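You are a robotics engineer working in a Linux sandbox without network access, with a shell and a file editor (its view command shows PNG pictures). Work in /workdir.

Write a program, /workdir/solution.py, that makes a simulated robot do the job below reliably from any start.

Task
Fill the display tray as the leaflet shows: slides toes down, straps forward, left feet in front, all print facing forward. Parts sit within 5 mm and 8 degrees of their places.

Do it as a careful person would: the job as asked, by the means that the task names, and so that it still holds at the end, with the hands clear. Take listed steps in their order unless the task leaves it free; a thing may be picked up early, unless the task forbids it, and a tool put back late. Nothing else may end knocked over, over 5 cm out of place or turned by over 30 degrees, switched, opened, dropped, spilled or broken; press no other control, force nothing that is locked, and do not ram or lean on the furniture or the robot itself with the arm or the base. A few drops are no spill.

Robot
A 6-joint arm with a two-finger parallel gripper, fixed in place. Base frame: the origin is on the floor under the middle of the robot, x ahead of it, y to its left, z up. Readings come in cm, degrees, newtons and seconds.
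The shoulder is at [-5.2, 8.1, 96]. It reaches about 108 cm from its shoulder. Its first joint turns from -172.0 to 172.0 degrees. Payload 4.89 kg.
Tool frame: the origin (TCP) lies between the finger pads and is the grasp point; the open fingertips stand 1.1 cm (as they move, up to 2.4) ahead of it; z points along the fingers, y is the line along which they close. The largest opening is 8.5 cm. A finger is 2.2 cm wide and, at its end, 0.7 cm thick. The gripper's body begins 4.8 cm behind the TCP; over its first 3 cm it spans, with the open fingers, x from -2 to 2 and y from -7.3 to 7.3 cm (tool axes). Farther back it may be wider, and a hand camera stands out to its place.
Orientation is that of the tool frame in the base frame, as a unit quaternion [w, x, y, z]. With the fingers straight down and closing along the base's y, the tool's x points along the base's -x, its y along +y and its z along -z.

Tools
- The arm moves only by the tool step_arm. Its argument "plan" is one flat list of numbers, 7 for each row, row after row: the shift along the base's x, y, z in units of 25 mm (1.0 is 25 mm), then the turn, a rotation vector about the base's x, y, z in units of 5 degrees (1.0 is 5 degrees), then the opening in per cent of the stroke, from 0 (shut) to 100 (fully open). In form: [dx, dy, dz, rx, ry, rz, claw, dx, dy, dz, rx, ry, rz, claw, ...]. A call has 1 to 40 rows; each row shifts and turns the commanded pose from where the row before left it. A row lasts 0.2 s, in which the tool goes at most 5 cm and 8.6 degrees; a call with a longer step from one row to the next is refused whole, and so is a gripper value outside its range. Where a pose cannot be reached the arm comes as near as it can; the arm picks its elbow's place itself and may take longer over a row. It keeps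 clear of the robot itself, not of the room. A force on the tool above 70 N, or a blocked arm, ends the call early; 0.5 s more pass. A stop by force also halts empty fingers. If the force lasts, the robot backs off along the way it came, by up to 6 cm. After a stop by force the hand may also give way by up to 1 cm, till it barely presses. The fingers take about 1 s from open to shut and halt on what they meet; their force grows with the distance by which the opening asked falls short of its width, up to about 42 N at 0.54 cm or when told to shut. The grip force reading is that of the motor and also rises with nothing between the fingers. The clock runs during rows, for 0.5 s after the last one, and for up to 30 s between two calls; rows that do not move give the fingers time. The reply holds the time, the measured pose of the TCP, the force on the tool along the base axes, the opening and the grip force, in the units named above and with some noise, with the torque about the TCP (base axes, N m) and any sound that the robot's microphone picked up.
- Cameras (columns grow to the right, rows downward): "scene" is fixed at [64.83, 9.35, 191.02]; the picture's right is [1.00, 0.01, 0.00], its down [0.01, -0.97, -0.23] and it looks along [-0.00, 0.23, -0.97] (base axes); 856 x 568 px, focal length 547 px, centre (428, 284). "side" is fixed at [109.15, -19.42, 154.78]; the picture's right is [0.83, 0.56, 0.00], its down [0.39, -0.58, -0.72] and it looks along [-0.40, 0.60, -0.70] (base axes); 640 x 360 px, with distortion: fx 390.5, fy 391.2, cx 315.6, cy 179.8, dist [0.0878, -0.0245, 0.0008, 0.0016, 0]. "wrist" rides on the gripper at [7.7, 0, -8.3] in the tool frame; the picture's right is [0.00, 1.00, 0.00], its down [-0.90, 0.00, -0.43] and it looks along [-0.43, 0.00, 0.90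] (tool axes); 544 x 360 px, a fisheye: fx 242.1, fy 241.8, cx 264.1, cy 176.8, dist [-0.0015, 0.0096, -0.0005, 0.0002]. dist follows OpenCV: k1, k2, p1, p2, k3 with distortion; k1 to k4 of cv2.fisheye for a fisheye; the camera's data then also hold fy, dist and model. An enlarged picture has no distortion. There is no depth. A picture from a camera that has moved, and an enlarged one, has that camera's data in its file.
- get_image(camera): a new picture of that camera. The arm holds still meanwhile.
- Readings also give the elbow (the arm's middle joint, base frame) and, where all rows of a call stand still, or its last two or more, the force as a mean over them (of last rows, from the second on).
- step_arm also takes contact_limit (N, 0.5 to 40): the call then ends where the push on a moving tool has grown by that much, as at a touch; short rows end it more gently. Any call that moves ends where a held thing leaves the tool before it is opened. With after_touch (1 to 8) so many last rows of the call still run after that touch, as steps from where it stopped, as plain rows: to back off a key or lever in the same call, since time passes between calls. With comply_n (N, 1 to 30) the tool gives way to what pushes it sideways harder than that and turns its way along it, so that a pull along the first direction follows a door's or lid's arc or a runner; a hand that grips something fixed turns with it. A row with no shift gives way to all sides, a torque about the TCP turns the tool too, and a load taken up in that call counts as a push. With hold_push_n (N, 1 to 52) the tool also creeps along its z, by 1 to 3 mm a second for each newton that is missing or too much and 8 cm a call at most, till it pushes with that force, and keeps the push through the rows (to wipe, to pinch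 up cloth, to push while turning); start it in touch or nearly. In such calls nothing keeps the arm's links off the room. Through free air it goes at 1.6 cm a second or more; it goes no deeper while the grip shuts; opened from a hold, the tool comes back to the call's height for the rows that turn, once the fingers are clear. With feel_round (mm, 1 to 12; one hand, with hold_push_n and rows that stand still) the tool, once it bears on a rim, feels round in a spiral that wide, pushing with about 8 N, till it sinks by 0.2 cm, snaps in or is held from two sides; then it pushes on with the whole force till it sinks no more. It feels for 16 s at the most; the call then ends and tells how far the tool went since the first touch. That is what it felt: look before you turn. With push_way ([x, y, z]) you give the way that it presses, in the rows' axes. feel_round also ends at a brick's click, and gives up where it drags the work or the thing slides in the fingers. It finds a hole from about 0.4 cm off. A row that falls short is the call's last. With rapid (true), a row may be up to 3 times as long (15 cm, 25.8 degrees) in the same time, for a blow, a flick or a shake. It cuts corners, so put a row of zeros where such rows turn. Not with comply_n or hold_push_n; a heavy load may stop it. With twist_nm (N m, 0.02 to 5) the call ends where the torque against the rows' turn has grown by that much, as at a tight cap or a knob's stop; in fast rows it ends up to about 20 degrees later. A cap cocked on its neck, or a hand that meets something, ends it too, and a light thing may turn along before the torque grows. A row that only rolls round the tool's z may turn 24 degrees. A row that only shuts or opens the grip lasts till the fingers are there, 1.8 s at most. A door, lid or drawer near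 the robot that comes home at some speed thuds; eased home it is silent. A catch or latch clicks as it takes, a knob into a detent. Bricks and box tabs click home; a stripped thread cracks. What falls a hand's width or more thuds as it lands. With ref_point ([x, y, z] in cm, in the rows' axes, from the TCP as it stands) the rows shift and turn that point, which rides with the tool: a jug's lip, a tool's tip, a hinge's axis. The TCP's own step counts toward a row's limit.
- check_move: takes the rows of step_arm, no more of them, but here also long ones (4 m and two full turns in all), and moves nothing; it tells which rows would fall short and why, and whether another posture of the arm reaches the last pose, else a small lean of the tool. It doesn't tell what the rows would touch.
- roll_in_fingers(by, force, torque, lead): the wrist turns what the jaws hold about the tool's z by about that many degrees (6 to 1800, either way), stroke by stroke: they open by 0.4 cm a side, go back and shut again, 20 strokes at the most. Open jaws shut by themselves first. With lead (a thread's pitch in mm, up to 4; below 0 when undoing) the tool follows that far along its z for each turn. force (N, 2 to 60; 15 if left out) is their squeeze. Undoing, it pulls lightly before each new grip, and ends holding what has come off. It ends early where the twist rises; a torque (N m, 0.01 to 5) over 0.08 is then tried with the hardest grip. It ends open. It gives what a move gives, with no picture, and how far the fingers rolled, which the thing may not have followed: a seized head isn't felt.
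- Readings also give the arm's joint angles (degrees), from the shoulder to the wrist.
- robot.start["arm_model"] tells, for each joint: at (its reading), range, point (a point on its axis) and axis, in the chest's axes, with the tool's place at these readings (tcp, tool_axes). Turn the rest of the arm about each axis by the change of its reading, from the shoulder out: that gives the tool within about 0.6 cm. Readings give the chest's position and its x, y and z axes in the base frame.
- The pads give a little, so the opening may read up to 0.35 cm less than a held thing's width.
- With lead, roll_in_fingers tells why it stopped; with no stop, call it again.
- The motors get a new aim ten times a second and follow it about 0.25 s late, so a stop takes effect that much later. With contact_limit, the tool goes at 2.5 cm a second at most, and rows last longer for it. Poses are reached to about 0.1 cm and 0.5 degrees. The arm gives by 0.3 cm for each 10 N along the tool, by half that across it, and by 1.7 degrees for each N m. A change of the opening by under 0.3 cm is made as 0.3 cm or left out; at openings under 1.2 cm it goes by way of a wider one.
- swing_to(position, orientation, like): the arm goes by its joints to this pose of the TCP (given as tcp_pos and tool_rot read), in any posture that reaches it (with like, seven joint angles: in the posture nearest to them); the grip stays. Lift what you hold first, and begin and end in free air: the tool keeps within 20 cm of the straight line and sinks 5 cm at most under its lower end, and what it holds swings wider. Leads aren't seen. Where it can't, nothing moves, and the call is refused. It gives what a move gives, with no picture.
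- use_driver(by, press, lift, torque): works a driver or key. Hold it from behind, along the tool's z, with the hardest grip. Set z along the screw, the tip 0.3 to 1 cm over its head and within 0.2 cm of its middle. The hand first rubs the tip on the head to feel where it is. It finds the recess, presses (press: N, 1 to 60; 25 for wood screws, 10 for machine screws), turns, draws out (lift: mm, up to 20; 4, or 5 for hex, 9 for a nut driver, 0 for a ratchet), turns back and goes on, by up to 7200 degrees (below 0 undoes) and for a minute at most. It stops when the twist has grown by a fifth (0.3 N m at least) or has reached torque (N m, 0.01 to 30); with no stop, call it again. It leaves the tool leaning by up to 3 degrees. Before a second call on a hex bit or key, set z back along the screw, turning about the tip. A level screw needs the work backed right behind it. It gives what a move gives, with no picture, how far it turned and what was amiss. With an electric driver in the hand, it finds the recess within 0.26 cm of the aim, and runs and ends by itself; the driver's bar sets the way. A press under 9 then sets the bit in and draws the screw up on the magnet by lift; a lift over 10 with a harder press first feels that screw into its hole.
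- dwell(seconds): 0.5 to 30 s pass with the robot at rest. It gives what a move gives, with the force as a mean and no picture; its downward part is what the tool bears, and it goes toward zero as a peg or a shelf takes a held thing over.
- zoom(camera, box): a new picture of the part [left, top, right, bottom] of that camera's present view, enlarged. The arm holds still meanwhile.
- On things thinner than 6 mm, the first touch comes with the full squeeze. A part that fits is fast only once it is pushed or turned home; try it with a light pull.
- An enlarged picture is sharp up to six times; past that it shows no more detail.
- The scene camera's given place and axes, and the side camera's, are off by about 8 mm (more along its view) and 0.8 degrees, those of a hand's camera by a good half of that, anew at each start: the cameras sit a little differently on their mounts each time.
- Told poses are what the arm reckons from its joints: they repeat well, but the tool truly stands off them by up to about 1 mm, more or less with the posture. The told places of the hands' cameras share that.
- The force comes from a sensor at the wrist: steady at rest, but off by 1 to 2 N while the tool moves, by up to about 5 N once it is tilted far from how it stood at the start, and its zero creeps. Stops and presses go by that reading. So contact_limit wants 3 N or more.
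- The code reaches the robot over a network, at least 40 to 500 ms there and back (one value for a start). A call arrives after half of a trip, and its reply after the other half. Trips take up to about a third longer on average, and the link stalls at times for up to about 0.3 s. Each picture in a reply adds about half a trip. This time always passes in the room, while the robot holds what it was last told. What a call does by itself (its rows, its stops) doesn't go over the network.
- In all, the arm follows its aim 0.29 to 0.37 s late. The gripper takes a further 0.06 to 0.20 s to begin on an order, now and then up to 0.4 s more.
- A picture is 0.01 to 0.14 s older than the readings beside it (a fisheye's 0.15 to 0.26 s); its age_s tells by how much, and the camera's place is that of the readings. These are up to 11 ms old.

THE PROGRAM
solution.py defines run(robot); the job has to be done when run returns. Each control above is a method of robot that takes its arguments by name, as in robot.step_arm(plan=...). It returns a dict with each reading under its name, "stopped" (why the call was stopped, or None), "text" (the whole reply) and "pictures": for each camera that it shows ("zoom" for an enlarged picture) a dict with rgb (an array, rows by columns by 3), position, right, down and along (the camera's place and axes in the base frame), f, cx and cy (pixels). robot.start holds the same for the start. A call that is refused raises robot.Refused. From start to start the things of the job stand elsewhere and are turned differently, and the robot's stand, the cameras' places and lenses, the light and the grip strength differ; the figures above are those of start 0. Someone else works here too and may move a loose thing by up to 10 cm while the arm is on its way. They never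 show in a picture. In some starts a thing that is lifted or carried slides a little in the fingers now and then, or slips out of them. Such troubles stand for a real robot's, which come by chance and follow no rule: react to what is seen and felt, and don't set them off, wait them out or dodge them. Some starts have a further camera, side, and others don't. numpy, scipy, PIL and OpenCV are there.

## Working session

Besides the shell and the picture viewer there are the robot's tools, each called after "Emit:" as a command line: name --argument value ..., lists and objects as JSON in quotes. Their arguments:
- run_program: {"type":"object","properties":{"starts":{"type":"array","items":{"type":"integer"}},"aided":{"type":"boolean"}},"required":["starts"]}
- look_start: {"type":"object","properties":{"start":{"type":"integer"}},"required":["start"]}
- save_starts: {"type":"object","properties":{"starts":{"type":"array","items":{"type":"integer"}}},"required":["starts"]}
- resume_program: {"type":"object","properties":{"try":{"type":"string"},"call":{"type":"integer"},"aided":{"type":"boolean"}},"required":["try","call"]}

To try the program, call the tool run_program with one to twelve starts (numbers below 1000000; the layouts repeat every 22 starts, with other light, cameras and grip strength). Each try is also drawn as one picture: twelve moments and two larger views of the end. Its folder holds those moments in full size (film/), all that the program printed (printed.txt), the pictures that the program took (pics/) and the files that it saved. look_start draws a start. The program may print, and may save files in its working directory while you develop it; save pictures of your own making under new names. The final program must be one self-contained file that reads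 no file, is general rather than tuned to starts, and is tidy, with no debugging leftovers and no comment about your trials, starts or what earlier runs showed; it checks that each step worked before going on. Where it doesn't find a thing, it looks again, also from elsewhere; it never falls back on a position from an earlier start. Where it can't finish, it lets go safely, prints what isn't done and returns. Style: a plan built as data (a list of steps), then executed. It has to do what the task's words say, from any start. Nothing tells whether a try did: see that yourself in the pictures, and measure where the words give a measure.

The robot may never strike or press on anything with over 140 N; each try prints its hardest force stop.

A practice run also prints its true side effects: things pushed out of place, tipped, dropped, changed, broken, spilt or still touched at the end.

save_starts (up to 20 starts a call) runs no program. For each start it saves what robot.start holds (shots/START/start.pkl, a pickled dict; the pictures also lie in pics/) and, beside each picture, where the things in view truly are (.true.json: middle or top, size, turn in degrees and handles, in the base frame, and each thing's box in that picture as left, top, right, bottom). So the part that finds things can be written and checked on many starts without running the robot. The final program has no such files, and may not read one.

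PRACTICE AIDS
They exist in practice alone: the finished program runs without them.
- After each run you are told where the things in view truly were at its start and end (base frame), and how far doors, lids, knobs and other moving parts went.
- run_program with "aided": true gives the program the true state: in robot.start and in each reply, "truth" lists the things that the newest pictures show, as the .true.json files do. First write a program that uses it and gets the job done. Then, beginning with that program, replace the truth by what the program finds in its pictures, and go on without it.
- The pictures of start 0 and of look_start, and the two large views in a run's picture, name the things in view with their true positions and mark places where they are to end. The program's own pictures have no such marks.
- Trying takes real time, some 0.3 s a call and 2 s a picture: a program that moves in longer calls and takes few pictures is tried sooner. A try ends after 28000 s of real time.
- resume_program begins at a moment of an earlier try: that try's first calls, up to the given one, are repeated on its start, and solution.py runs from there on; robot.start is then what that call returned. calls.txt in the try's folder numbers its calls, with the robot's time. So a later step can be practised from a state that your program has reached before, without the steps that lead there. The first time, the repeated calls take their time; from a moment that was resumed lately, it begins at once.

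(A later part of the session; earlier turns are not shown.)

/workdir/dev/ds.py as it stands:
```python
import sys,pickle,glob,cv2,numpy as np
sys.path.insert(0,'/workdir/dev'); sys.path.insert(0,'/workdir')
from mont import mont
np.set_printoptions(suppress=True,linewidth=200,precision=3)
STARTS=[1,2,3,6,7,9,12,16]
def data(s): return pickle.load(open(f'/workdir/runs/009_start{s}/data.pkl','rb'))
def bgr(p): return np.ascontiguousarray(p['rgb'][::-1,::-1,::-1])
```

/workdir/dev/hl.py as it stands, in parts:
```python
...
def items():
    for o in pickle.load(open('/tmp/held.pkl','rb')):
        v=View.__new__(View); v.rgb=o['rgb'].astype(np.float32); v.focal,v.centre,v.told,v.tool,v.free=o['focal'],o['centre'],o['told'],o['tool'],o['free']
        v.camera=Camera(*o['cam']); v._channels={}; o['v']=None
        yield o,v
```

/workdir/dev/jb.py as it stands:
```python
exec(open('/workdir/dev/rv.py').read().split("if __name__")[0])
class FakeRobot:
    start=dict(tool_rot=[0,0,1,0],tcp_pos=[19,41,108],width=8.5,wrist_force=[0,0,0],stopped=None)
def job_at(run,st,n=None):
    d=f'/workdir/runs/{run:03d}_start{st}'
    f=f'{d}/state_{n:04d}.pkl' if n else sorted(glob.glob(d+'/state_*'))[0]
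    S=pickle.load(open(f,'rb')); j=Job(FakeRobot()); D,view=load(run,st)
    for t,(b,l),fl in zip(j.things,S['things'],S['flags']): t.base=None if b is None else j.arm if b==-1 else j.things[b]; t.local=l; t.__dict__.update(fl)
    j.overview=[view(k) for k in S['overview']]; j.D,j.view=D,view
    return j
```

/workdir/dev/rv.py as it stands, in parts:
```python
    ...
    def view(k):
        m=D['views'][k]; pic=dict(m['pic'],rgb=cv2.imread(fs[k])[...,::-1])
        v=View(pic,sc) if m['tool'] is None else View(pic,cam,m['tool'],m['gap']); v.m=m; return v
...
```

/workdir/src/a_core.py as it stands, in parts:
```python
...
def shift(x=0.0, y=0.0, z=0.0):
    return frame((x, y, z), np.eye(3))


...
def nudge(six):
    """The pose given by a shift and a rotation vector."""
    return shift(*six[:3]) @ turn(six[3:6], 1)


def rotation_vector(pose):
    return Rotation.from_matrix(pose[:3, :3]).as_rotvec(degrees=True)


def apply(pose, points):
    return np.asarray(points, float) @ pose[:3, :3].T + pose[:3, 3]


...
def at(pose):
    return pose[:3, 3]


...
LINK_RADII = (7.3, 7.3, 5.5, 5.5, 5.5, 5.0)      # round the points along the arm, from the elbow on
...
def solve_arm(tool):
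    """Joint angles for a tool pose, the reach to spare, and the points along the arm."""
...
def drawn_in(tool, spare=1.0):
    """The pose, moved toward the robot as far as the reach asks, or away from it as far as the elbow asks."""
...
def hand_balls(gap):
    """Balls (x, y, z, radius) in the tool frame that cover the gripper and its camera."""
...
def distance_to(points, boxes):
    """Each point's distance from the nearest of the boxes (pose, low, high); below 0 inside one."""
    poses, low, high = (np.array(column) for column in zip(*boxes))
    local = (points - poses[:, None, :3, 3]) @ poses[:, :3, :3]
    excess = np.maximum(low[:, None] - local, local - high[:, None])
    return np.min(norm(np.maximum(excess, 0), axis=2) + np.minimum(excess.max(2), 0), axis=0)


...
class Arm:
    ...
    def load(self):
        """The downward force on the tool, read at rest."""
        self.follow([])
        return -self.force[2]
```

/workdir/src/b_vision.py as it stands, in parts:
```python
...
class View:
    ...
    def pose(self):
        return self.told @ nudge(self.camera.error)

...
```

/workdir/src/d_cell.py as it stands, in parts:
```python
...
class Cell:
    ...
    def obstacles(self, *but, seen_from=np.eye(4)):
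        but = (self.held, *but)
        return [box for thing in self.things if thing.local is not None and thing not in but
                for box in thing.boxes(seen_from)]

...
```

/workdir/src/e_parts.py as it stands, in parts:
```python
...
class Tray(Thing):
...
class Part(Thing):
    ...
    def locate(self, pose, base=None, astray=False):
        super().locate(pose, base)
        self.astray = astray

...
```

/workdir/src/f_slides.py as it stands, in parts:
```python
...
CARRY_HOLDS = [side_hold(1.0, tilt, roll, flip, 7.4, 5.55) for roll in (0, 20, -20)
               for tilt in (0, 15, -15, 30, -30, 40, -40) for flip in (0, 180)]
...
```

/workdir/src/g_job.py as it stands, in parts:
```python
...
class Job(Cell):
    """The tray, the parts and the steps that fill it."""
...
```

View /workdir/v/a.png

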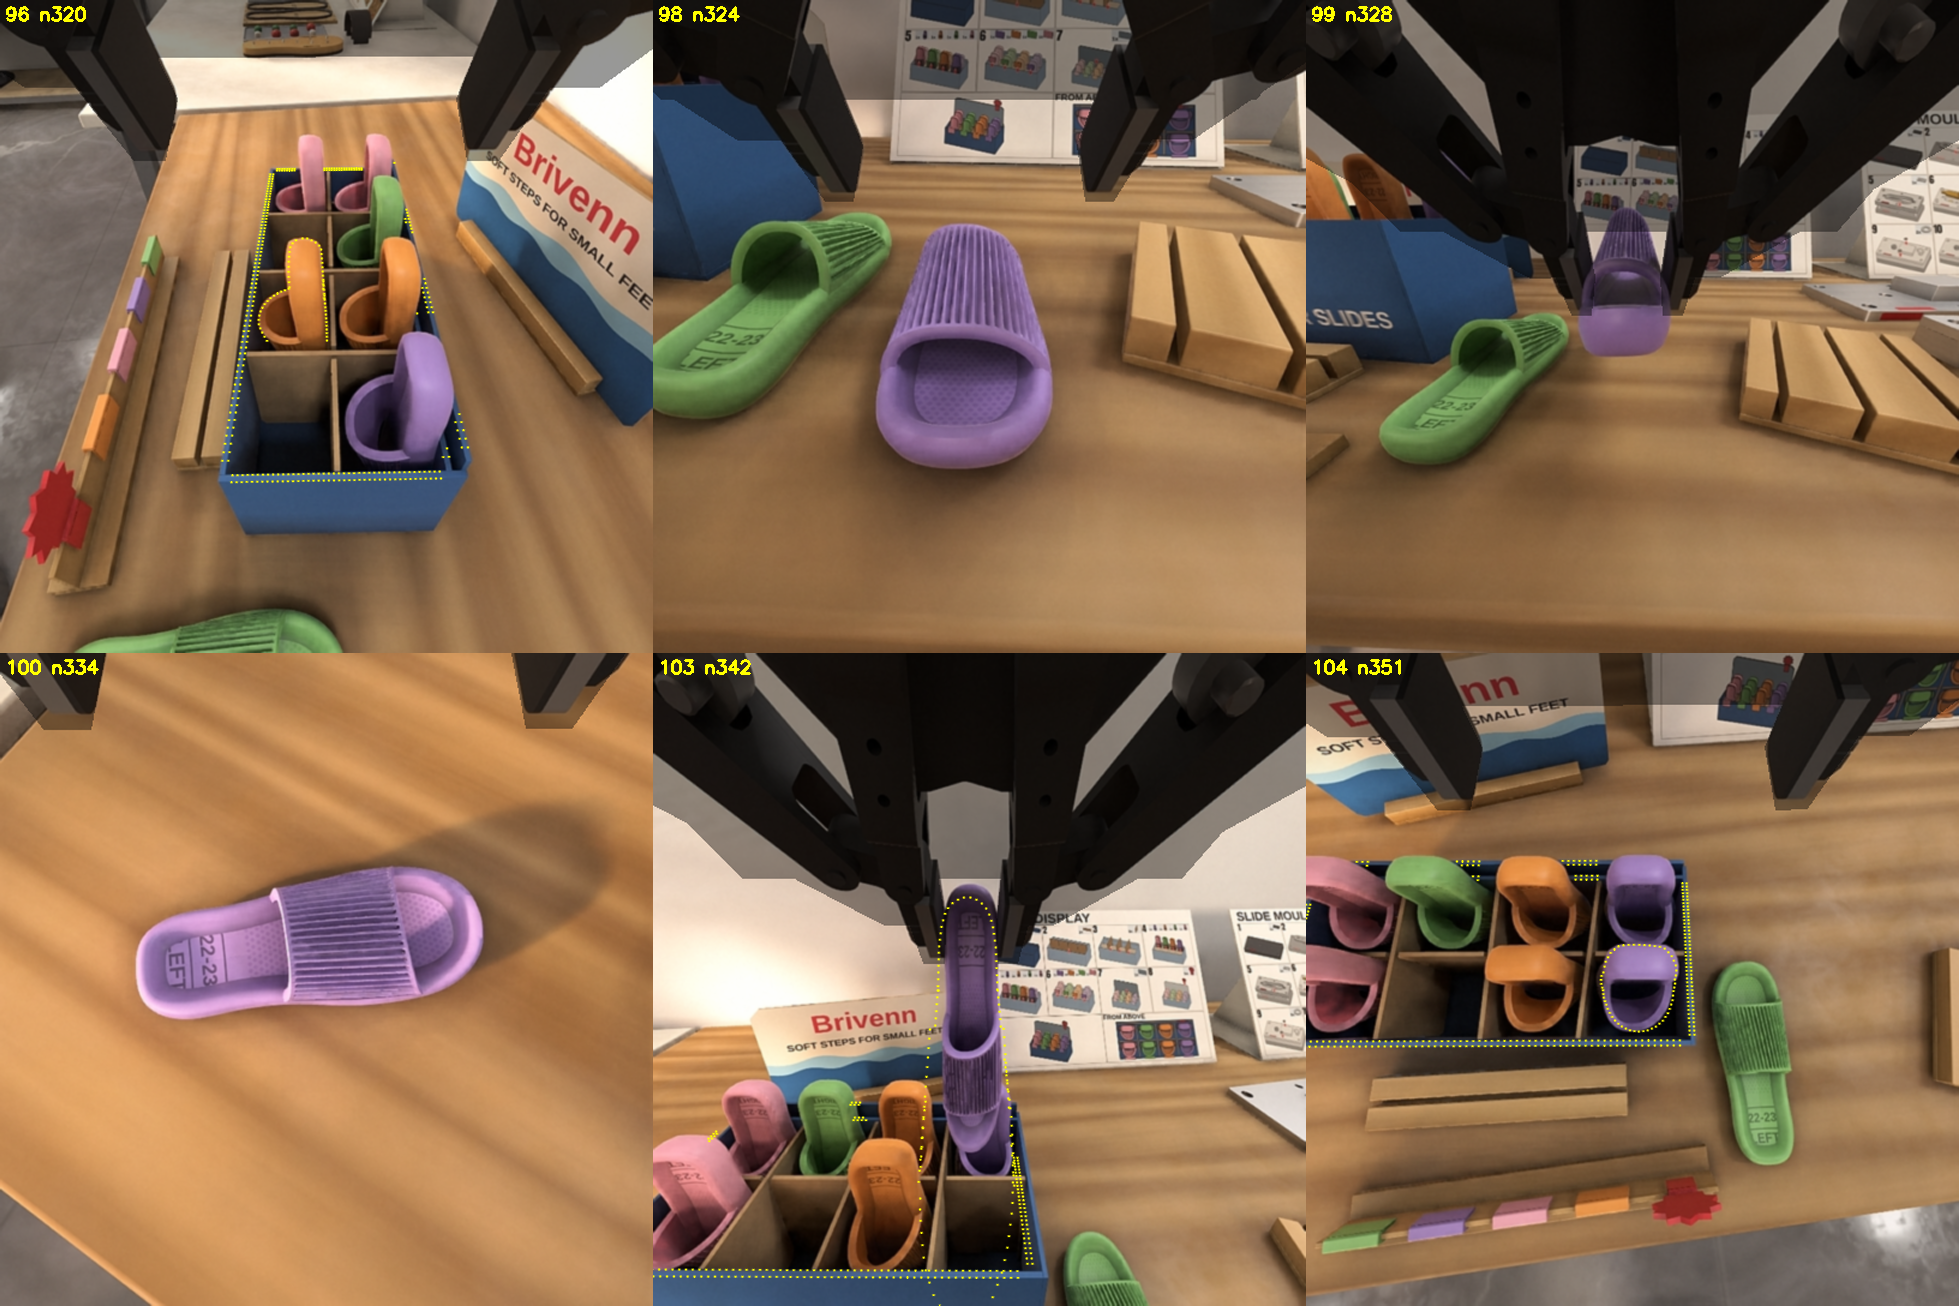

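```bash
cd /workdir && cat > dev/t_204.py <<'E'
exec(open('/workdir/dev/jb.py').read())
j=job_at(69,204,332)
for k in (97,98,99,100):
    print(k,j.D['views'][k]['n'],[(t['centre'],t['yaw']) for t in j.D['views'][k]['truth'] if 'tray' in t['name']])
p=j.parts['purple left slide']; h=CARRY_HOLDS[12]
tool=p.pose@h.pose
for nm,T in (('lay',tool),('up4',drawn_in(shift(z=4)@tool,.5)),('back6',drawn_in(tool@shift(z=-6),.5))):
    chain=solve_arm(T)[2]; links=np.linspace(chain[:-1],chain[1:],6).reshape(-1,3); lr=np.linspace(LINK_RADII[:-1],LINK_RADII[1:],6).ravel()
    b=hand_balls(7.4); boxes=j.obstacles(p)
    d1=distance_to(apply(T,b[:,:3]),boxes)-b[:,3]; d2=distance_to(links,boxes)-lr
    print(nm,solve_arm(T)[0].round(),'hand',d1.min().round(2),b[d1.argmin()],apply(inv(j.tray.pose)@T,b[d1.argmin(),:3]).round(1),'links',d2.min().round(2),apply(inv(j.tray.pose),links[d2.argmin()]).round(1))
    print(apply(inv(j.tray.pose),chain).round(1))
E
python3 dev/t_204.py; head -c 1500 runs/069_start204/calls.txt | head -5
```

```text
97 322 [([54.4, 66.4, 79.6], -51.0)]
98 324 [([54.4, 66.4, 79.6], -51.0)]
99 328 [([54.4, 66.4, 79.6], -51.0)]
100 334 [([54.9, 65.8, 79.6], -51.0)]
lay [  55.   76.   24.   78.   56. -126.] hand 1.66 [ 8.3  0.  -9.7  2.7] [-18.1   0.5   4.9] links 0.86 [-17.8   0.8  18.3]
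[[ 10.  -39.7  32.1]
 [ -1.3  -2.8  25.1]
 [-14.4  -6.6  25.1]
 [-13.5  -6.3  25.1]
 [-16.    2.6  21.3]
 [-20.6  -1.9  13.7]]
up4 [  55.   74.   22.   74.   56. -126.] hand 1.66 [ 8.3  0.  -9.7  2.7] [-18.1   0.5   8.9] links 2.83 [-19.6  -1.   19.2]
[[ 10.1 -40.1  33.6]
 [ -1.3  -2.8  29.1]
 [-14.4  -6.6  29.1]
 [-13.5  -6.3  29.1]
 [-16.    2.6  25.3]
 [-20.6  -1.9  17.7]]
back6 [  53.   78.   13.   68.   57. -129.] hand -1.39 [ 8.3  0.  -9.7  2.7] [-15.1   2.7   9.5] links 0.75 [-17.5   0.3  18.3]
[[ 11.5 -39.   30.8]
 [  1.5  -1.1  29.9]
 [-11.8  -4.3  29.9]
 [-10.8  -4.1  29.9]
 [-13.    4.8  25.9]
 [-17.5   0.3  18.3]]
1 0.2 s zoom
2 5.1 s step_arm
3 5.4 s zoom
4 8.2 s step_arm
5 8.5 s zoom
```

```bash
cd /workdir && cat src/b_vision.py
```

```text
# --------------------------------------------------------------------------------------- vision

# Limits of sqrt(red) - sqrt(green) and of sqrt(blue) - sqrt(green), with the wood as white balance.
COLOURS = {
    "blue": [(-9, -0.4, 0.6, 9)], "pink": [(1.3, 4.0, -0.6, 1.05)], "green": [(-9, -0.2, -9, -1.1)],
    "orange": [(2.15, 4.4, -9, -1.8), (0.6, 4.4, -9, -2.85)], "purple": [(0.25, 2.1, 1.05, 9)],
    "red": [(3.7, 12, -2.3, 1.0)], "wood": [(0.65, 2.35, -2.9, -0.95)], "grey": [(-0.45, 0.95, -1.2, 0.45)],
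}
WOOD_TINT = np.array([0.27, 0.0, -0.40])         # log of red, green and blue over green


def wood_tint(pixels):
    """By how much the wood among these pixels is off its own tint, and its share of them."""
    logs = np.log(pixels.reshape(-1, 3) + 4)
    tint = logs - logs[:, [1]] - WOOD_TINT
    wood = tint[np.all(abs(tint) < (0.2, 1, 0.22), axis=1)]
    return np.float32(np.median(wood, axis=0) if len(wood) > 500 else np.zeros(3)), len(wood) / len(tint)


@dataclass
class Camera:
    """What is learnt about a camera: the error of its mount, and its white balance."""
    error: np.ndarray = field(default_factory=lambda: np.zeros(6))
    gain: np.ndarray = field(default_factory=lambda: np.ones(3, np.float32))

    def balance(self, views):
        self.gain = np.exp(-wood_tint(np.vstack([view.rgb[::3, ::3].reshape(-1, 3) for view in views]))[0])


class View:
    """An undistorted picture with its camera's pose. A picture from the hand also has the tool's."""

    def __init__(self, picture, camera, tool=None, gap=None):
        self.rgb = cv2.GaussianBlur(picture["rgb"].astype(np.float32), (0, 0), 0.7)
        self.focal, self.centre = picture["f"], np.array([picture["cx"], picture["cy"]]) - 0.5
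        axes = Rotation.from_matrix(np.array([picture[k] for k in ("right", "down", "along")]).T).as_matrix()
        self.told = frame(picture["position"] if tool is None else apply(tool, CAMERA), axes)
        self.camera, self.tool, self._channels = camera, tool, {}
        self.free = np.ones(self.rgb.shape[:2], np.uint8)
        if tool is not None:
            self._mask_hand(gap)

    @property
    def pose(self):
        return self.told @ nudge(self.camera.error)

    def pixels(self, local):
        """Where points, given in the camera's frame, lie in the picture."""
        return self.focal * local[..., :2] / np.maximum(local[..., 2:], 0.5) + self.centre

    def _mask_hand(self, gap):
        tip, pad = fingertip(gap), gap / 2
        finger = [corners((-1.1, pad, tip - 3.8), (1.1, pad + 0.9, tip)),
                  np.vstack([corners((-1.4, pad + 0.2, tip - 3.2), (1.4, pad + 1.7, tip - 3.2)),
                             corners((-2, min(pad, 1), -6), (2, 6.6, -6))])]
        for part in finger + [part * (1, -1, 1) for part in finger] + [corners((-3, -4.5, -8), (3, 4.5, -4.4))]:
            shape = self.pixels(apply(inv(self.pose) @ self.tool, part))
            cv2.fillConvexPoly(self.free, cv2.convexHull(np.round(shape).astype(np.int32)), 0)

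    @cached_property
    def gain(self):
        """The camera's white balance, or the picture's own where a warm lamp makes the wood look orange."""
        tint, share = wood_tint(self.rgb[::4, ::4] * self.camera.gain)
        return self.camera.gain * np.exp(-tint if share > 0.35 and tint[2] < -0.04 else np.float32(0))

    def channel(self, name):
        """A picture of one quality: how well a colour is met, brightness, thin bright lines or all hues."""
        if name not in self._channels:
            root = np.sqrt(self.rgb * self.gain)
            red, green, blue = np.moveaxis(root, 2, 0)
            if name in COLOURS:
                a, b = red - green, blue - green
                inside = [np.min([a - a0, a1 - a, b - b0, b1 - b], axis=0) for a0, a1, b0, b1 in COLOURS[name]]
                image = np.clip(0.5 + np.max(inside, axis=0) / 0.7, 0, 1)
            elif name == "bright":
                image = root.mean(2) / 1.5
            elif name == "rim":
                image = np.maximum(blue - 0.7 * red, 1.5) / 1.2
            elif name == "line":
                size = 2 * int(0.5 * self.focal / (at(self.pose)[2] - TABLE - 8)) + 3
                hill = cv2.morphologyEx(self.channel("bright"), cv2.MORPH_TOPHAT, np.ones((size, size)))
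                image = np.tanh(2.5 * hill) * self.channel("wood")
            elif name == "plain":
                lines = self.line_distances.min(0)
                image = self.channel("wood") * np.clip(lines / 6, 0, 1)
            else:
                image = np.dstack([root.mean(2) / 1.5, (red - green) / 1.5, (blue - green) / 1.5])
            self._channels[name] = np.ascontiguousarray(image, np.float32)
        return self._channels[name]

    @cached_property
    def line_distances(self):
        """For each of eight directions, the pixels' distance from the nearest straight edge that runs that way."""
        bright, _, blue = np.moveaxis(self.channel("hues"), 2, 0)
        finder = cv2.createLineSegmentDetector(cv2.LSD_REFINE_NONE, 0.7, 0.6, 1.1)
        found = [finder.detect(np.clip(image, 0, 255).astype(np.uint8))[0] for image in (24 * bright, 150 + 50 * blue)]
        sheets = np.ones((8, *bright.shape), np.uint8)
        for start, end in (line.reshape(2, 2) for lines in found if lines is not None for line in lines):
            if norm(end - start) > 12:
                for k in (-0.5, 0.5):
                    cv2.line(sheets[round(bearing(end - start) / 22.5 + k) % 8], *np.int32(np.round([start, end])), 0)
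        return np.array([cv2.distanceTransform(sheet, cv2.DIST_L2, 3) for sheet in sheets])

    def flattened(self, image, plane, half, step):
        """The image laid onto a plane, as a square map round the plane's origin, with rows along y."""
        local = inv(self.pose) @ plane @ shift(-half * step, -half * step)
        lens = np.array([[self.focal, 0, self.centre[0]], [0, self.focal, self.centre[1]], [0, 0, 1]])
        mapping = lens @ np.c_[local[:3, :2] * step, at(local)]
        size = 2 * half + 1
        flat = cv2.warpPerspective(image, mapping, (size, size), flags=cv2.INTER_LINEAR | cv2.WARP_INVERSE_MAP)
        return flat * (np.add.outer(np.arange(size) * mapping[2, 1], np.arange(size) * mapping[2, 0]) > -mapping[2, 2])


def plan_view(views, name, plane, half, step):
    """The mean of the views' channel on a plane, and how many of them show each spot."""
    total = sum(view.flattened(view.channel(name) * view.free, plane, half, step) for view in views)
    count = sum(view.flattened(view.free.astype(np.float32), plane, half, step) for view in views)
    return total / np.maximum(count, 1), count


def scan(views, pattern, centre, radius, yaws, step, count=1):
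    """The best (score, pose) on the table for a pattern of level patches.

    A patch is (channel, height, x0, x1, y0, y1, weight), and adds its weighted mean to the score.
    """
    inner = int(radius / step)
    half = inner + int(max(np.hypot(max(map(abs, p[2:4])), max(map(abs, p[4:6]))) for p in pattern) / step) + 2
    maps = {key: plan_view(views, key[0], shift(centre[0], centre[1], TABLE + key[1]), half, step)[0]
            for key in {patch[:2] for patch in pattern}}
    found = []
    for yaw in yaws:
        spin = cv2.getRotationMatrix2D((half, half), float(yaw), 1)
        sums = {key: cv2.integral(cv2.warpAffine(image, spin, image.shape), sdepth=cv2.CV_32F)
                for key, image in maps.items()}
        score = np.zeros((2 * inner + 1,) * 2, np.float32)
        for patch in pattern:
            x0, x1, y0, y1 = (half - inner + round(v / step) + k for v, k in zip(patch[2:6], (0, 1, 0, 1)))
            a, b, c, d = (sums[patch[:2]][y:y + len(score), x:x + len(score)] for y in (y0, y1) for x in (x0, x1))
            score += (d - b - c + a) * (patch[6] / ((x1 - x0) * (y1 - y0)))
        for _ in range(count):
            _, best, _, spot = cv2.minMaxLoc(score)
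            offset = (np.array(spot) - inner) * step
            found.append((best, shift(centre[0], centre[1], TABLE) @ turn(Z, yaw) @ shift(*offset)))
            cv2.circle(score, spot, int(3 / step), -9, -1)
    kept = []
    for best, pose in sorted(found, key=lambda item: -item[0]):
        if all(norm(at(pose) - at(other)) > 3 for _, other in kept):
            kept.append((best, pose))
    return kept[:count]


def edge(start, end, out, step=0.4):
    """Marks along a straight edge: rows of a point, the edge's way and the way out of the thing."""
    start, end = np.array(start, float), np.array(end, float)
    count = max(2, round(norm(end - start) / step))
    points = start + (np.arange(count)[:, None] + 0.5) / count * (end - start)
    return np.c_[points, np.tile(np.r_[unit(end - start), out], (count, 1))]


def strip(start, end, across, width=0.3, step=0.4):
    """Marks along both sides of a narrow face."""
    return np.vstack([edge(start + side * across * width / 2, end + side * across * width / 2, side * across, step)
                      for side in (-1, 1)])


def outline(parts, eye, step=0.3):
    """Marks along the outline of a union of convex parts, as seen from eye."""
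    ahead = unit(np.vstack(parts).mean(0) - eye)
    first = unit(np.cross(ahead, np.eye(3)[np.argmin(abs(ahead))]))
    axes = np.c_[first, np.cross(ahead, first), ahead]

    def flat(points):
        local = (points - eye) @ axes
        return local[:, :2] / np.maximum(local[:, 2:], 0.5)

    rings = [part[cv2.convexHull(flat(part).astype(np.float32), returnPoints=False)[:, 0]] for part in parts]
    marks = []
    for ring in rings:
        sides = np.roll(ring, -1, 0) - ring
        ends = np.cumsum(norm(np.cross(sides, unit(ring - eye)), axis=1))
        starts, along = np.r_[0, ends[:-1]], np.arange(step / 2, ends[-1], step)
        k = np.searchsorted(ends, along)
        points = ring[k] + sides[k] * ((along - starts[k]) / (ends[k] - starts[k]))[:, None]
        out = unit(np.cross(sides[k], points - eye))
        probes, clear = flat(points + 0.05 * out), np.ones(len(k), bool)
        for other in rings:
            shape = flat(other)
            way, offset = np.roll(shape, -1, 0) - shape, probes[:, None] - shape
            clear &= np.any(way[:, 0] * offset[..., 1] - way[:, 1] * offset[..., 0] < 0, axis=1)
        marks.append(np.c_[points, unit(sides[k]), out][clear])
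    return np.vstack(marks)


def free_share(eye, points, boxes):
    """How far along the way from eye to each point the first box is met; 1 where none is."""
    share = np.ones(len(points))
    for pose, low, high in boxes:
        start, end = apply(inv(pose), eye), apply(inv(pose), points)
        times = (np.array([low, high])[:, None] - start) / (end - start + 1e-9)
        enter, leave = np.maximum(times.min(0).max(1), 0), times.max(0).min(1)
        share = np.where(enter < leave, np.minimum(share, enter), share)
    return share


def unhidden(cues, boxes):
    """The cues without the marks that lie behind boxes, which are given in the same frame."""
    return lambda eye: [(name, marks[free_share(eye, marks[:, :3], boxes) == 1]) for name, marks in cues(eye)]


def find_edges(view, name, local, marks, reach):
    """Look across each mark for a drop of the channel (for "hues": any change) within reach.

    Returns, for the marks in sight, their points, the edges' pixels, the normals, the pixels per cm
    and whether an edge was found.
    """
    points = apply(local, marks[:, :3])
    spot = view.pixels(points)
    way = unit(view.pixels(points + 0.02 * marks[:, 3:6] @ local[:3, :3].T) - spot)
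    normal = way[:, ::-1] * (-1, 1)
    outer = view.pixels(points + 0.02 * marks[:, 6:9] @ local[:3, :3].T) - spot
    normal *= np.where(np.sum(outer * normal, axis=1, keepdims=True) < 0, -1, 1)
    shown = (points[:, 2] > 3) & (map_coordinates(view.free, spot[:, ::-1].T, order=0) > 0)
    points, spot, way, normal = points[shown], spot[shown], way[shown], normal[shown]
    scale = view.focal / points[:, 2]
    if not len(points):
        return marks[shown, :3], spot, normal, scale, scale > 0
    ticks = np.arange(-12, 13)
    pitch = np.maximum(reach * scale, 2.5) / 9
    lines = (spot[:, None] + (pitch[:, None] * ticks)[..., None] * normal[:, None]).astype(np.float32)
    profile = sum(cv2.remap(view.channel(name), lines + np.float32(k * way[:, None]), None, cv2.INTER_LINEAR,
                            borderMode=cv2.BORDER_REPLICATE) for k in (-2, -1, 0, 1, 2)) / 5
    drop = profile[:, :-4] - profile[:, 4:]
    drop = norm(drop, axis=2) if drop.ndim == 3 else drop
    peak = (drop[:, 1:-1] >= drop[:, :-2]) & (drop[:, 1:-1] > drop[:, 2:])
    k = np.argmax(np.sqrt(np.maximum(drop[:, 1:-1], 0)) * peak * np.exp(-0.5 * (ticks[3:-3] / 8) ** 2), axis=1)
    before, top, after = (drop[np.arange(len(k)), k + j] for j in range(3))
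    offset = ticks[3:-3][k] + np.clip(0.5 * (before - after) / np.minimum(before - 2 * top + after, -1e-6), -1, 1)
    found = peak[np.arange(len(k)), k] & (top > 0.1)
    return marks[shown, :3], spot + (offset * pitch)[:, None] * normal, normal, scale, found


def adjust(views, cues, placing, spread, reaches):
    """Vary numbers, from 0 and within their spread, till a model's edges lie on those in the views.

    placing(numbers, view) gives the model's pose in the camera's frame, and cues(eye) its pairs of
    channel and marks. Returns the numbers, and the share of the marks that then lie on an edge.
    """
    spread = np.array(spread, float)
    numbers, loose = np.zeros(len(spread)), np.flatnonzero(spread)
    for reach in reaches:
        groups = []
        for view in views:
            local = placing(numbers, view)
            rows = [find_edges(view, name, local, marks, reach) for name, marks in cues(at(inv(local)))]
            groups.append([np.concatenate(column) for column in zip(*rows)])
        scale, found = (np.concatenate([group[k] for group in groups]) for k in (3, 4))

        def misses(values):
            return np.concatenate([np.sum((view.pixels(apply(placing(values, view), points)) - edges) * normal, axis=1)
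                                   for view, (points, edges, normal, _, _) in zip(views, groups)])

        miss = misses(numbers)
        slope = np.array([(misses(numbers + 1e-3 * np.eye(len(spread))[k]) - miss) / 1e-3 for k in loose]).T
        width, change = np.maximum(0.45 * reach * scale, 1.0), np.zeros(len(loose))
        for _ in range(4):
            weight = found / (1 + ((miss + slope @ change) / width) ** 2) ** 2 / (2 * width) ** 2
            stiffness = slope.T @ (slope * weight[:, None]) + np.diag(spread[loose] ** -2)
            change = -np.linalg.solve(stiffness, slope.T @ (weight * miss) + numbers[loose] / spread[loose] ** 2)
        numbers[loose] += change
    close = found & (abs(miss + slope @ change) < np.maximum(0.08 * scale, 1.0))
    return numbers, close.sum() / max(len(close), 30)


def fit(views, cues, pose, spread, reaches=(0.8, 0.5, 0.3, 0.2, 0.12, 0.12), held=False):
    """Refine the pose of a thing, in the room or (held) in the tool's frame. Also gives the share that fits."""
    start = {view: inv(view.pose) @ (view.tool @ pose if held else pose) for view in views}
    numbers, share = adjust(views, cues, lambda values, view: start[view] @ nudge(values), spread, reaches)
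    return pose @ nudge(numbers), share


def share_of(result):
    return result[1]


@dataclass
class Appearance:
    """What a thing looks like, however it lies.

    A patch is a channel and the points that have it. A coloured thing has patches on it and, as others,
    patches beside it. A card has patches on its front, others on its back, and marks along its edges.
    """
    patches: list
    others: list
    marks: np.ndarray = None


class Hunt:
    """Finds a thing that may lie in any pose, by scoring random poses and varying the best ones further."""

    # poses kept, rounds, cm and degrees of change, pixels by which edges may be off
    STAGES = ((2500, 10, 2.0, 16, 11), (800, 25, 1.2, 10, 7), (250, 50, 0.7, 6, 4), (80, 80, 0.35, 3, 2.5))

    def __init__(self, appearance, views, boxes, decoys):
        """Nothing is sought behind the boxes, nor in line with the decoys, which are boxes too."""
        self.appearance, self.views, self.depths = appearance, views, []
        self.body = np.vstack([points for _, points in appearance.patches])
        self.random = np.random.default_rng(0)
        for view in views:
            rows, columns = view.free.shape
            rays = (grid(range(1, rows, 3), range(1, columns, 3))[:, ::-1] - view.centre) / view.focal
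            eye, far = at(view.pose), apply(view.pose, 100 * np.c_[rays, np.ones(len(rays))])
            depth = 100 * free_share(eye, far, boxes) * (free_share(eye, far, decoys) == 1)
            depth = cv2.resize(depth.reshape((rows + 1) // 3, -1), (columns, rows), interpolation=cv2.INTER_NEAREST)
            self.depths.append(np.pad((depth * view.free)[1:-1, 1:-1], 1))

    def evidence(self, view, depth, poses, slack):
        """How much one view speaks for each pose. Hidden points add nothing."""
        local, thing = (inv(view.pose) @ poses).astype(np.float32), self.appearance

        def project(points):
            points = points.astype(np.float32) @ local[:, :3, :3].transpose(0, 2, 1) + local[:, None, :3, 3]
            spot = view.pixels(points)
            column, row = np.moveaxis(np.clip(spot + 0.5, 0, np.array(depth.shape[::-1]) - 1).astype(int), 2, 0)
            return spot, (row, column), points[..., 2] < depth[row, column] + 0.7

        def area(patches, usual):
            return np.hstack([(view.channel(name)[index] - usual) * shown
                              for name, points in patches for _, index, shown in [project(points)]]).mean(1)

        if thing.marks is None:
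            return area(thing.patches, 0.4) - 0.6 * area(thing.others, 0)
        facing = np.sum(local[:, :3, 1] * unit(local[:, :3, 3]), axis=1)
        face = np.where(facing > 0, area(thing.patches, 0.9), area(thing.others, 0.9))
        spot, (row, column), shown = project(thing.marks[:, :3])
        way = project(thing.marks[:, :3] + thing.marks[:, 3:6])[0] - spot
        sheet = np.round(bearing(np.moveaxis(way, 2, 0)) / 22.5).astype(int) % 8
        near = 1 / (1 + (view.line_distances[sheet, row, column] / slack) ** 2)
        edges = np.mean((near - 0.3) * shown * np.minimum(norm(way, axis=2) / 5, 1), axis=1)
        return edges + face * np.minimum(2 * abs(facing), 0.8)

    def score(self, poses, slack=2.5):
        return np.mean([self.evidence(*pair, poses, slack) for pair in zip(self.views, self.depths)], axis=0)

    def varied(self, poses, reach, angle):
        """Each pose shifted and turned about its middle at random, and kept over the table."""
        change = self.random.normal(size=(len(poses), 6)) * self.random.uniform(0.1, 1, (len(poses), 6))
        poses, middle = poses.copy(), self.body.mean(0)
        places = poses[:, :3, :3] @ middle + poses[:, :3, 3] + reach * change[:, :3]
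        poses[:, :3, :3] = poses[:, :3, :3] @ Rotation.from_rotvec(angle * change[:, 3:], degrees=True).as_matrix()
        poses[:, :3, 3] = places - poses[:, :3, :3] @ middle
        poses[:, 2, 3] = np.maximum(poses[:, 2, 3], TABLE - (poses[:, 2, :3] @ self.body.T).min(1))
        return poses

    def best(self, seeds, count):
        """The best poses that differ from each other, starting near the seeds and far round them."""
        seeds = np.array(seeds)[np.arange(15000) % len(seeds)]
        poses = np.vstack([self.varied(seeds, *spread) for spread in ((2, 15), (6, 60), (10, 150), (16, 150))])
        scores = np.hstack([self.score(batch, 12) for batch in np.split(poses, 20)])
        for keep, rounds, reach, angle, slack in self.STAGES:
            poses = poses[np.argsort(-scores)[:keep]]
            scores = self.score(poses, slack)
            for _ in range(rounds):
                variants = self.varied(poses, reach, angle)
                gains = self.score(variants, slack) - scores
                poses[gains > 0], scores = variants[gains > 0], scores + np.maximum(gains, 0)
        found = []
        for pose in poses[np.argsort(-scores)]:
            if all(abs(apply(pose, self.body) - apply(other, self.body)).max() > 2 for other in found):
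                found.append(pose)
        return found[:count]
```

```bash
cd /workdir && grep -n "def tray_outline" -B22 -A32 src/c_things.py
```

```text
5-TABLE = 74.0
6-ON_TABLE = (3, 3, 0, 0, 0, 15)                   # spread of a pose that only slides and turns
7-
8-# The tray's origin lies on the table under its middle, with x to the right and y to the rear.
9-TRAY_X, TRAY_Y, WALL, RIM, BACK_RIM, FLOOR = 13.75, 6.1, 0.3, 10.1, 11.3, 0.4
10-TRAY_PARTS = [corners((-TRAY_X, -TRAY_Y, 0), (TRAY_X, TRAY_Y, RIM)),
11-              corners((WALL - TRAY_X, TRAY_Y - WALL, 0), (TRAY_X - WALL, TRAY_Y, BACK_RIM))]
12-TRAY_WALLS = [((-TRAY_X, -TRAY_Y, 0), (TRAY_X, TRAY_Y, FLOOR))]
13-TRAY_WALLS += [((-TRAY_X, y, 0), (TRAY_X, y + WALL, z))
14-               for y, z in ((-TRAY_Y, RIM), (5.1, RIM), (TRAY_Y - WALL, BACK_RIM))]
15-TRAY_WALLS += [((x, -TRAY_Y, 0), (x + WALL, TRAY_Y, RIM)) for x in (-TRAY_X, TRAY_X - WALL)]
16-TRAY_RIM = np.vstack(
17-    [strip(np.array([-13, y, z]), np.array([13, y, z]), Y) for y, z in ((-5.95, RIM), (5.25, RIM), (5.95, BACK_RIM))]
18-    + [strip(np.array([x, -5.6, RIM]), np.array([x, 4.9, RIM]), X, step=0.25) for x in (-13.6, 13.6)])
19-TRAY_PATTERN = [("blue", z, -13.5, 13.5, -5.9, 5.9, 0.3) for z in (1, RIM)]
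20-TRAY_PATTERN += [("blue", z, -13.5, 13.5, -6.1, -5.8, 0.15) for z in (1, RIM - 0.5)]
21-TRAY_PATTERN += [("blue", RIM, *side, 0.1) for side in ((-13.7, -13.4, -6, 6), (13.4, 13.7, -6, 6))]
22-TRAY_PATTERN += [("blue", BACK_RIM - 0.3, -13.5, 13.5, 5.7, 6.0, 0.1)]
23-TRAY_PATTERN += [("blue", z, *side, -0.1) for z in (1, RIM) for side in
24-                 ((-15.5, -14.2, -6, 6), (14.2, 15.5, -6, 6), (-13, 13, -8, -6.6), (-13, 13, 7.2, 8.5))]
25-
26-
27:def tray_outline(eye):
28-    return [("blue", outline(TRAY_PARTS, eye, 0.5))]
29-
30-
31-def tray_rim(eye):
32-    return [("rim", TRAY_RIM)]
33-
34-
35-# A slide's origin lies under its middle, with y toward the toe. Rows of a right sole: y, left and right side.
36-SOLE = np.array([(-7.43, -0.4, 0.4), (-7.2, -1.1, 1.05), (-6.9, -1.55, 1.5), (-6.5, -1.85, 1.8), (-6, -2.05, 2.0),
37-                 (-5, -2.2, 2.17), (-3, -2.2, 2.2), (-1.3, -2.33, 2.33), (0, -2.55, 2.5), (2, -2.9, 2.78),
38-                 (3.5, -2.97, 2.8), (5, -2.9, 2.6), (6, -2.62, 2.22), (6.5, -2.35, 1.9), (7, -1.85, 1.4),
39-                 (7.28, -1.35, 0.9), (7.45, -0.65, 0.25)])
40-
41-
42-def slide_parts(foot):
43-    """The heel, the forefoot and the strap as convex parts."""
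44-    rim = np.vstack([SOLE[:, [2, 0]], SOLE[::-1, [1, 0]]])
45-    inward = unit(np.roll(rim, -1, 0) - np.roll(rim, 1, 0))[:, ::-1] * (-1, 1)
46-    spring = 0.055 * np.maximum(rim[:, 1] - 4.3, 0) ** 2
47-    rings = np.array([np.c_[rim + inset * inward, z + spring] for z, inset in
48-                      ((0.05, 0.6), (0.45, 0.22), (0.9, 0.02), (1.35, 0), (1.7, 0.13), (1.95, 0.4))])
49-    arc = np.radians(np.arange(0, 181, 15))
50-    rise = np.sin(arc) ** 0.8
51-    strap = np.vstack([np.c_[x + half * np.cos(arc), y + lean * rise, 1.6 + (top - 1.6) * rise]
52-                       for x, half, y, lean, top in ((0, 2.38, -1.3, 0.45, 4.72), (-0.08, 2.78, 4.1, -0.35, 3.55))])
53-    parts = [rings[:, rim[:, 1] <= -3].reshape(-1, 3), rings[:, abs(rim[:, 1] + 2) < 1.1].reshape(-1, 3),
54-             rings[:, rim[:, 1] > -2].reshape(-1, 3), strap]
55-    return [part * (1 if foot == "right" else -1, 1, 1) for part in parts]
56-
57-
58-SLIDE_PARTS = {foot: slide_parts(foot) for foot in ("left", "right")}
59-
```

```bash
cd /workdir && cat dev/lib.py | head -30; cat > dev/t_track.py <<'E'
# silent errors of Tray.track when the tray has shifted a little
exec(open('/workdir/dev/jb.py').read())
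import time
def cases(run,st,whos=('track<align',)):
    d=f'/workdir/runs/{run:03d}_start{st}'; D,view=load(run,st)
    states=sorted(int(f[-8:-4]) for f in glob.glob(d+'/state_*'))
    F=[f for f in D['fits'] if f['who'] in whos]; G={}
    for f in F: G.setdefault((f['n'],tuple(f['views'])),[]).append(f)
    for (n,ks),fs in G.items():
        best=max(fs[1:],key=lambda f:f['share'])
        if best['share']<0.3: continue
        S=pickle.load(open(f'{d}/state_{max(s for s in states if s<=n):04d}.pkl','rb')); j=Job(FakeRobot())
        for t,(b,l),fl in zip(j.things,S['things'],S['flags']): t.base=None if b is None else j.arm if b==-1 else j.things[b]; t.local=l; t.__dict__.update(fl)
        vs=[view(k) for k in ks]; j.arm.pose=vs[-1].tool
        yield j,vs,best['pose'],fs[0]['part'],n
def test(trackers,runs,offs):
    R={k:{} for k in trackers}; T={k:0 for k in trackers}
    for run,st in runs:
        for j,vs,ref,part,n in cases(run,st):
            kind=part.split()[-1]
            for off in offs:
                for k,tr in trackers.items():
                    j.tray.locate(ref@nudge([off[0],off[1],0,0,0,off[2]])); t0=time.process_time(); ok=tr(j.tray,*vs); T[k]+=time.process_time()-t0
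                    e=inv(ref)@j.tray.pose; bad=abs(at(e)[:2]).max()>0.2 or abs(rotation_vector(e)[2])>1.2
                    res='lost' if not ok else 'WRONG' if bad else 'ok'
                    R[k].setdefault((kind,off),[]).append(res)
                    if off==(0,0,0) and res!='ok': print(k,run,st,n,part,res,at(e)[:2].round(2),flush=True)
    for k in trackers:
        print('==',k,round(T[k],1))
        for kind in sorted({a for a,_ in R[k]}):
            print(f'{kind:8s}',' '.join(f"{R[k][kind,o].count('ok')}/{R[k][kind,o].count('lost')}/{R[k][kind,o].count('WRONG')}".rjust(9) for o in offs))
OFFS=[(0,0,0),(.4,0,0),(-.7,0,0),(1.1,0,0),(-1.6,.1,0),(3,0,0),(0,.5,0),(0,-.9,0),(.6,.6,1),(-1,1.5,-2),(6.8,0,0)]
if __name__=='__main__':
    print(OFFS); test({'now':Tray.track},[(69,204),(69,238)],OFFS)
E
time python3 dev/t_track.py
```

```text
import sys,glob
sys.path.insert(0,'/workdir/dev')
exec(''.join(open(f).read() for f in sorted(glob.glob('/workdir/src/[a-z]_*.py'))))
from ds import *
import json,time
def truth(s): return json.load(open(f'/workdir/shots/{s}/pics/000_scene.true.json'))['things']
def tpose(t,z=None): c=t['centre']; return shift(c[0],c[1],74 if z is None else c[2]+z)@turn(Z,t['yaw'])
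def th(T,n): return [t for t in T if n in t['name']]
def diff(a,b): d=inv(b)@a; return np.r_[at(d),rotation_vector(d)].round(2)
def views(s,err=None):
    D=data(s); cam=Camera(); sc=Camera(); V={}
    for d in D: V.setdefault(d['tag'],[]).append(View(d['pic'],sc) if d['tag']=='scene' else View(d['pic'],cam,d['tool'],8.5))
    cam.balance(V['tray']); sc.balance(V['scene'])
    try: cam.error=np.load(f'/workdir/dev/he_{s}.npy') if err is None else err
    except FileNotFoundError: pass
    return V
def show(view,items,sc=1,crop=None,flip=True,gain=1):
    im=cv2.resize(np.clip(view.rgb[...,::-1]*gain*(.6+.4*view.free[...,None]),0,255).astype(np.uint8),None,fx=sc,fy=sc,interpolation=cv2.INTER_CUBIC); allp=[]
    for cues,pose in items:
        loc=inv(view.pose)@pose
        for k,(n,m) in enumerate(cues(at(inv(loc)))):
            for u,v in (view.pixels(apply(loc,m[:,:3]))+.5)*sc-.5:
                if abs(u)<5000 and abs(v)<5000: cv2.circle(im,(int(u*16),int(v*16)),9,[(0,255,255),(255,255,0),(0,0,255)][k%3],-1,cv2.LINE_AA,4); allp.append((u,v))
    if crop:
        c=np.clip(np.median(allp,0),crop//2,np.array(im.shape[1::-1])-crop//2).astype(int); im=im[c[1]-crop//2:c[1]+crop//2,c[0]-crop//2:c[0]+crop//2]
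    return np.ascontiguousarray(im[::-1,::-1]) if flip and view.tool is not None else im
[(0, 0, 0), (0.4, 0, 0), (-0.7, 0, 0), (1.1, 0, 0), (-1.6, 0.1, 0), (3, 0, 0), (0, 0.5, 0), (0, -0.9, 0), (0.6, 0.6, 1), (-1, 1.5, -2), (6.8, 0, 0)]
== now 29.0
clip         8/0/0     4/0/4     3/1/4     0/1/7     0/2/6     0/7/1     8/0/0     1/4/3     2/1/5     0/8/0     0/4/4
divider     18/0/0    12/0/6    12/0/6    0/0/18    0/0/18    0/0/18    11/0/7    10/3/5    0/0/18    0/17/1    0/1/17
header       4/0/0     4/0/0     2/0/2     0/1/3     0/2/2     0/3/1     3/0/1     0/1/3     3/0/1     0/4/0     0/1/3
slide       19/0/0    18/0/1    18/0/1    0/1/18    0/2/17    0/3/16    12/3/4    0/7/12    7/2/10    0/18/1    0/5/14
star         2/0/0     2/0/0     2/0/0     0/0/2     0/0/2     0/2/0     2/0/0     0/1/1     2/0/0     0/2/0     0/0/2
real	0m31.231s
user	0m31.101s
sys	0m0.228s
```

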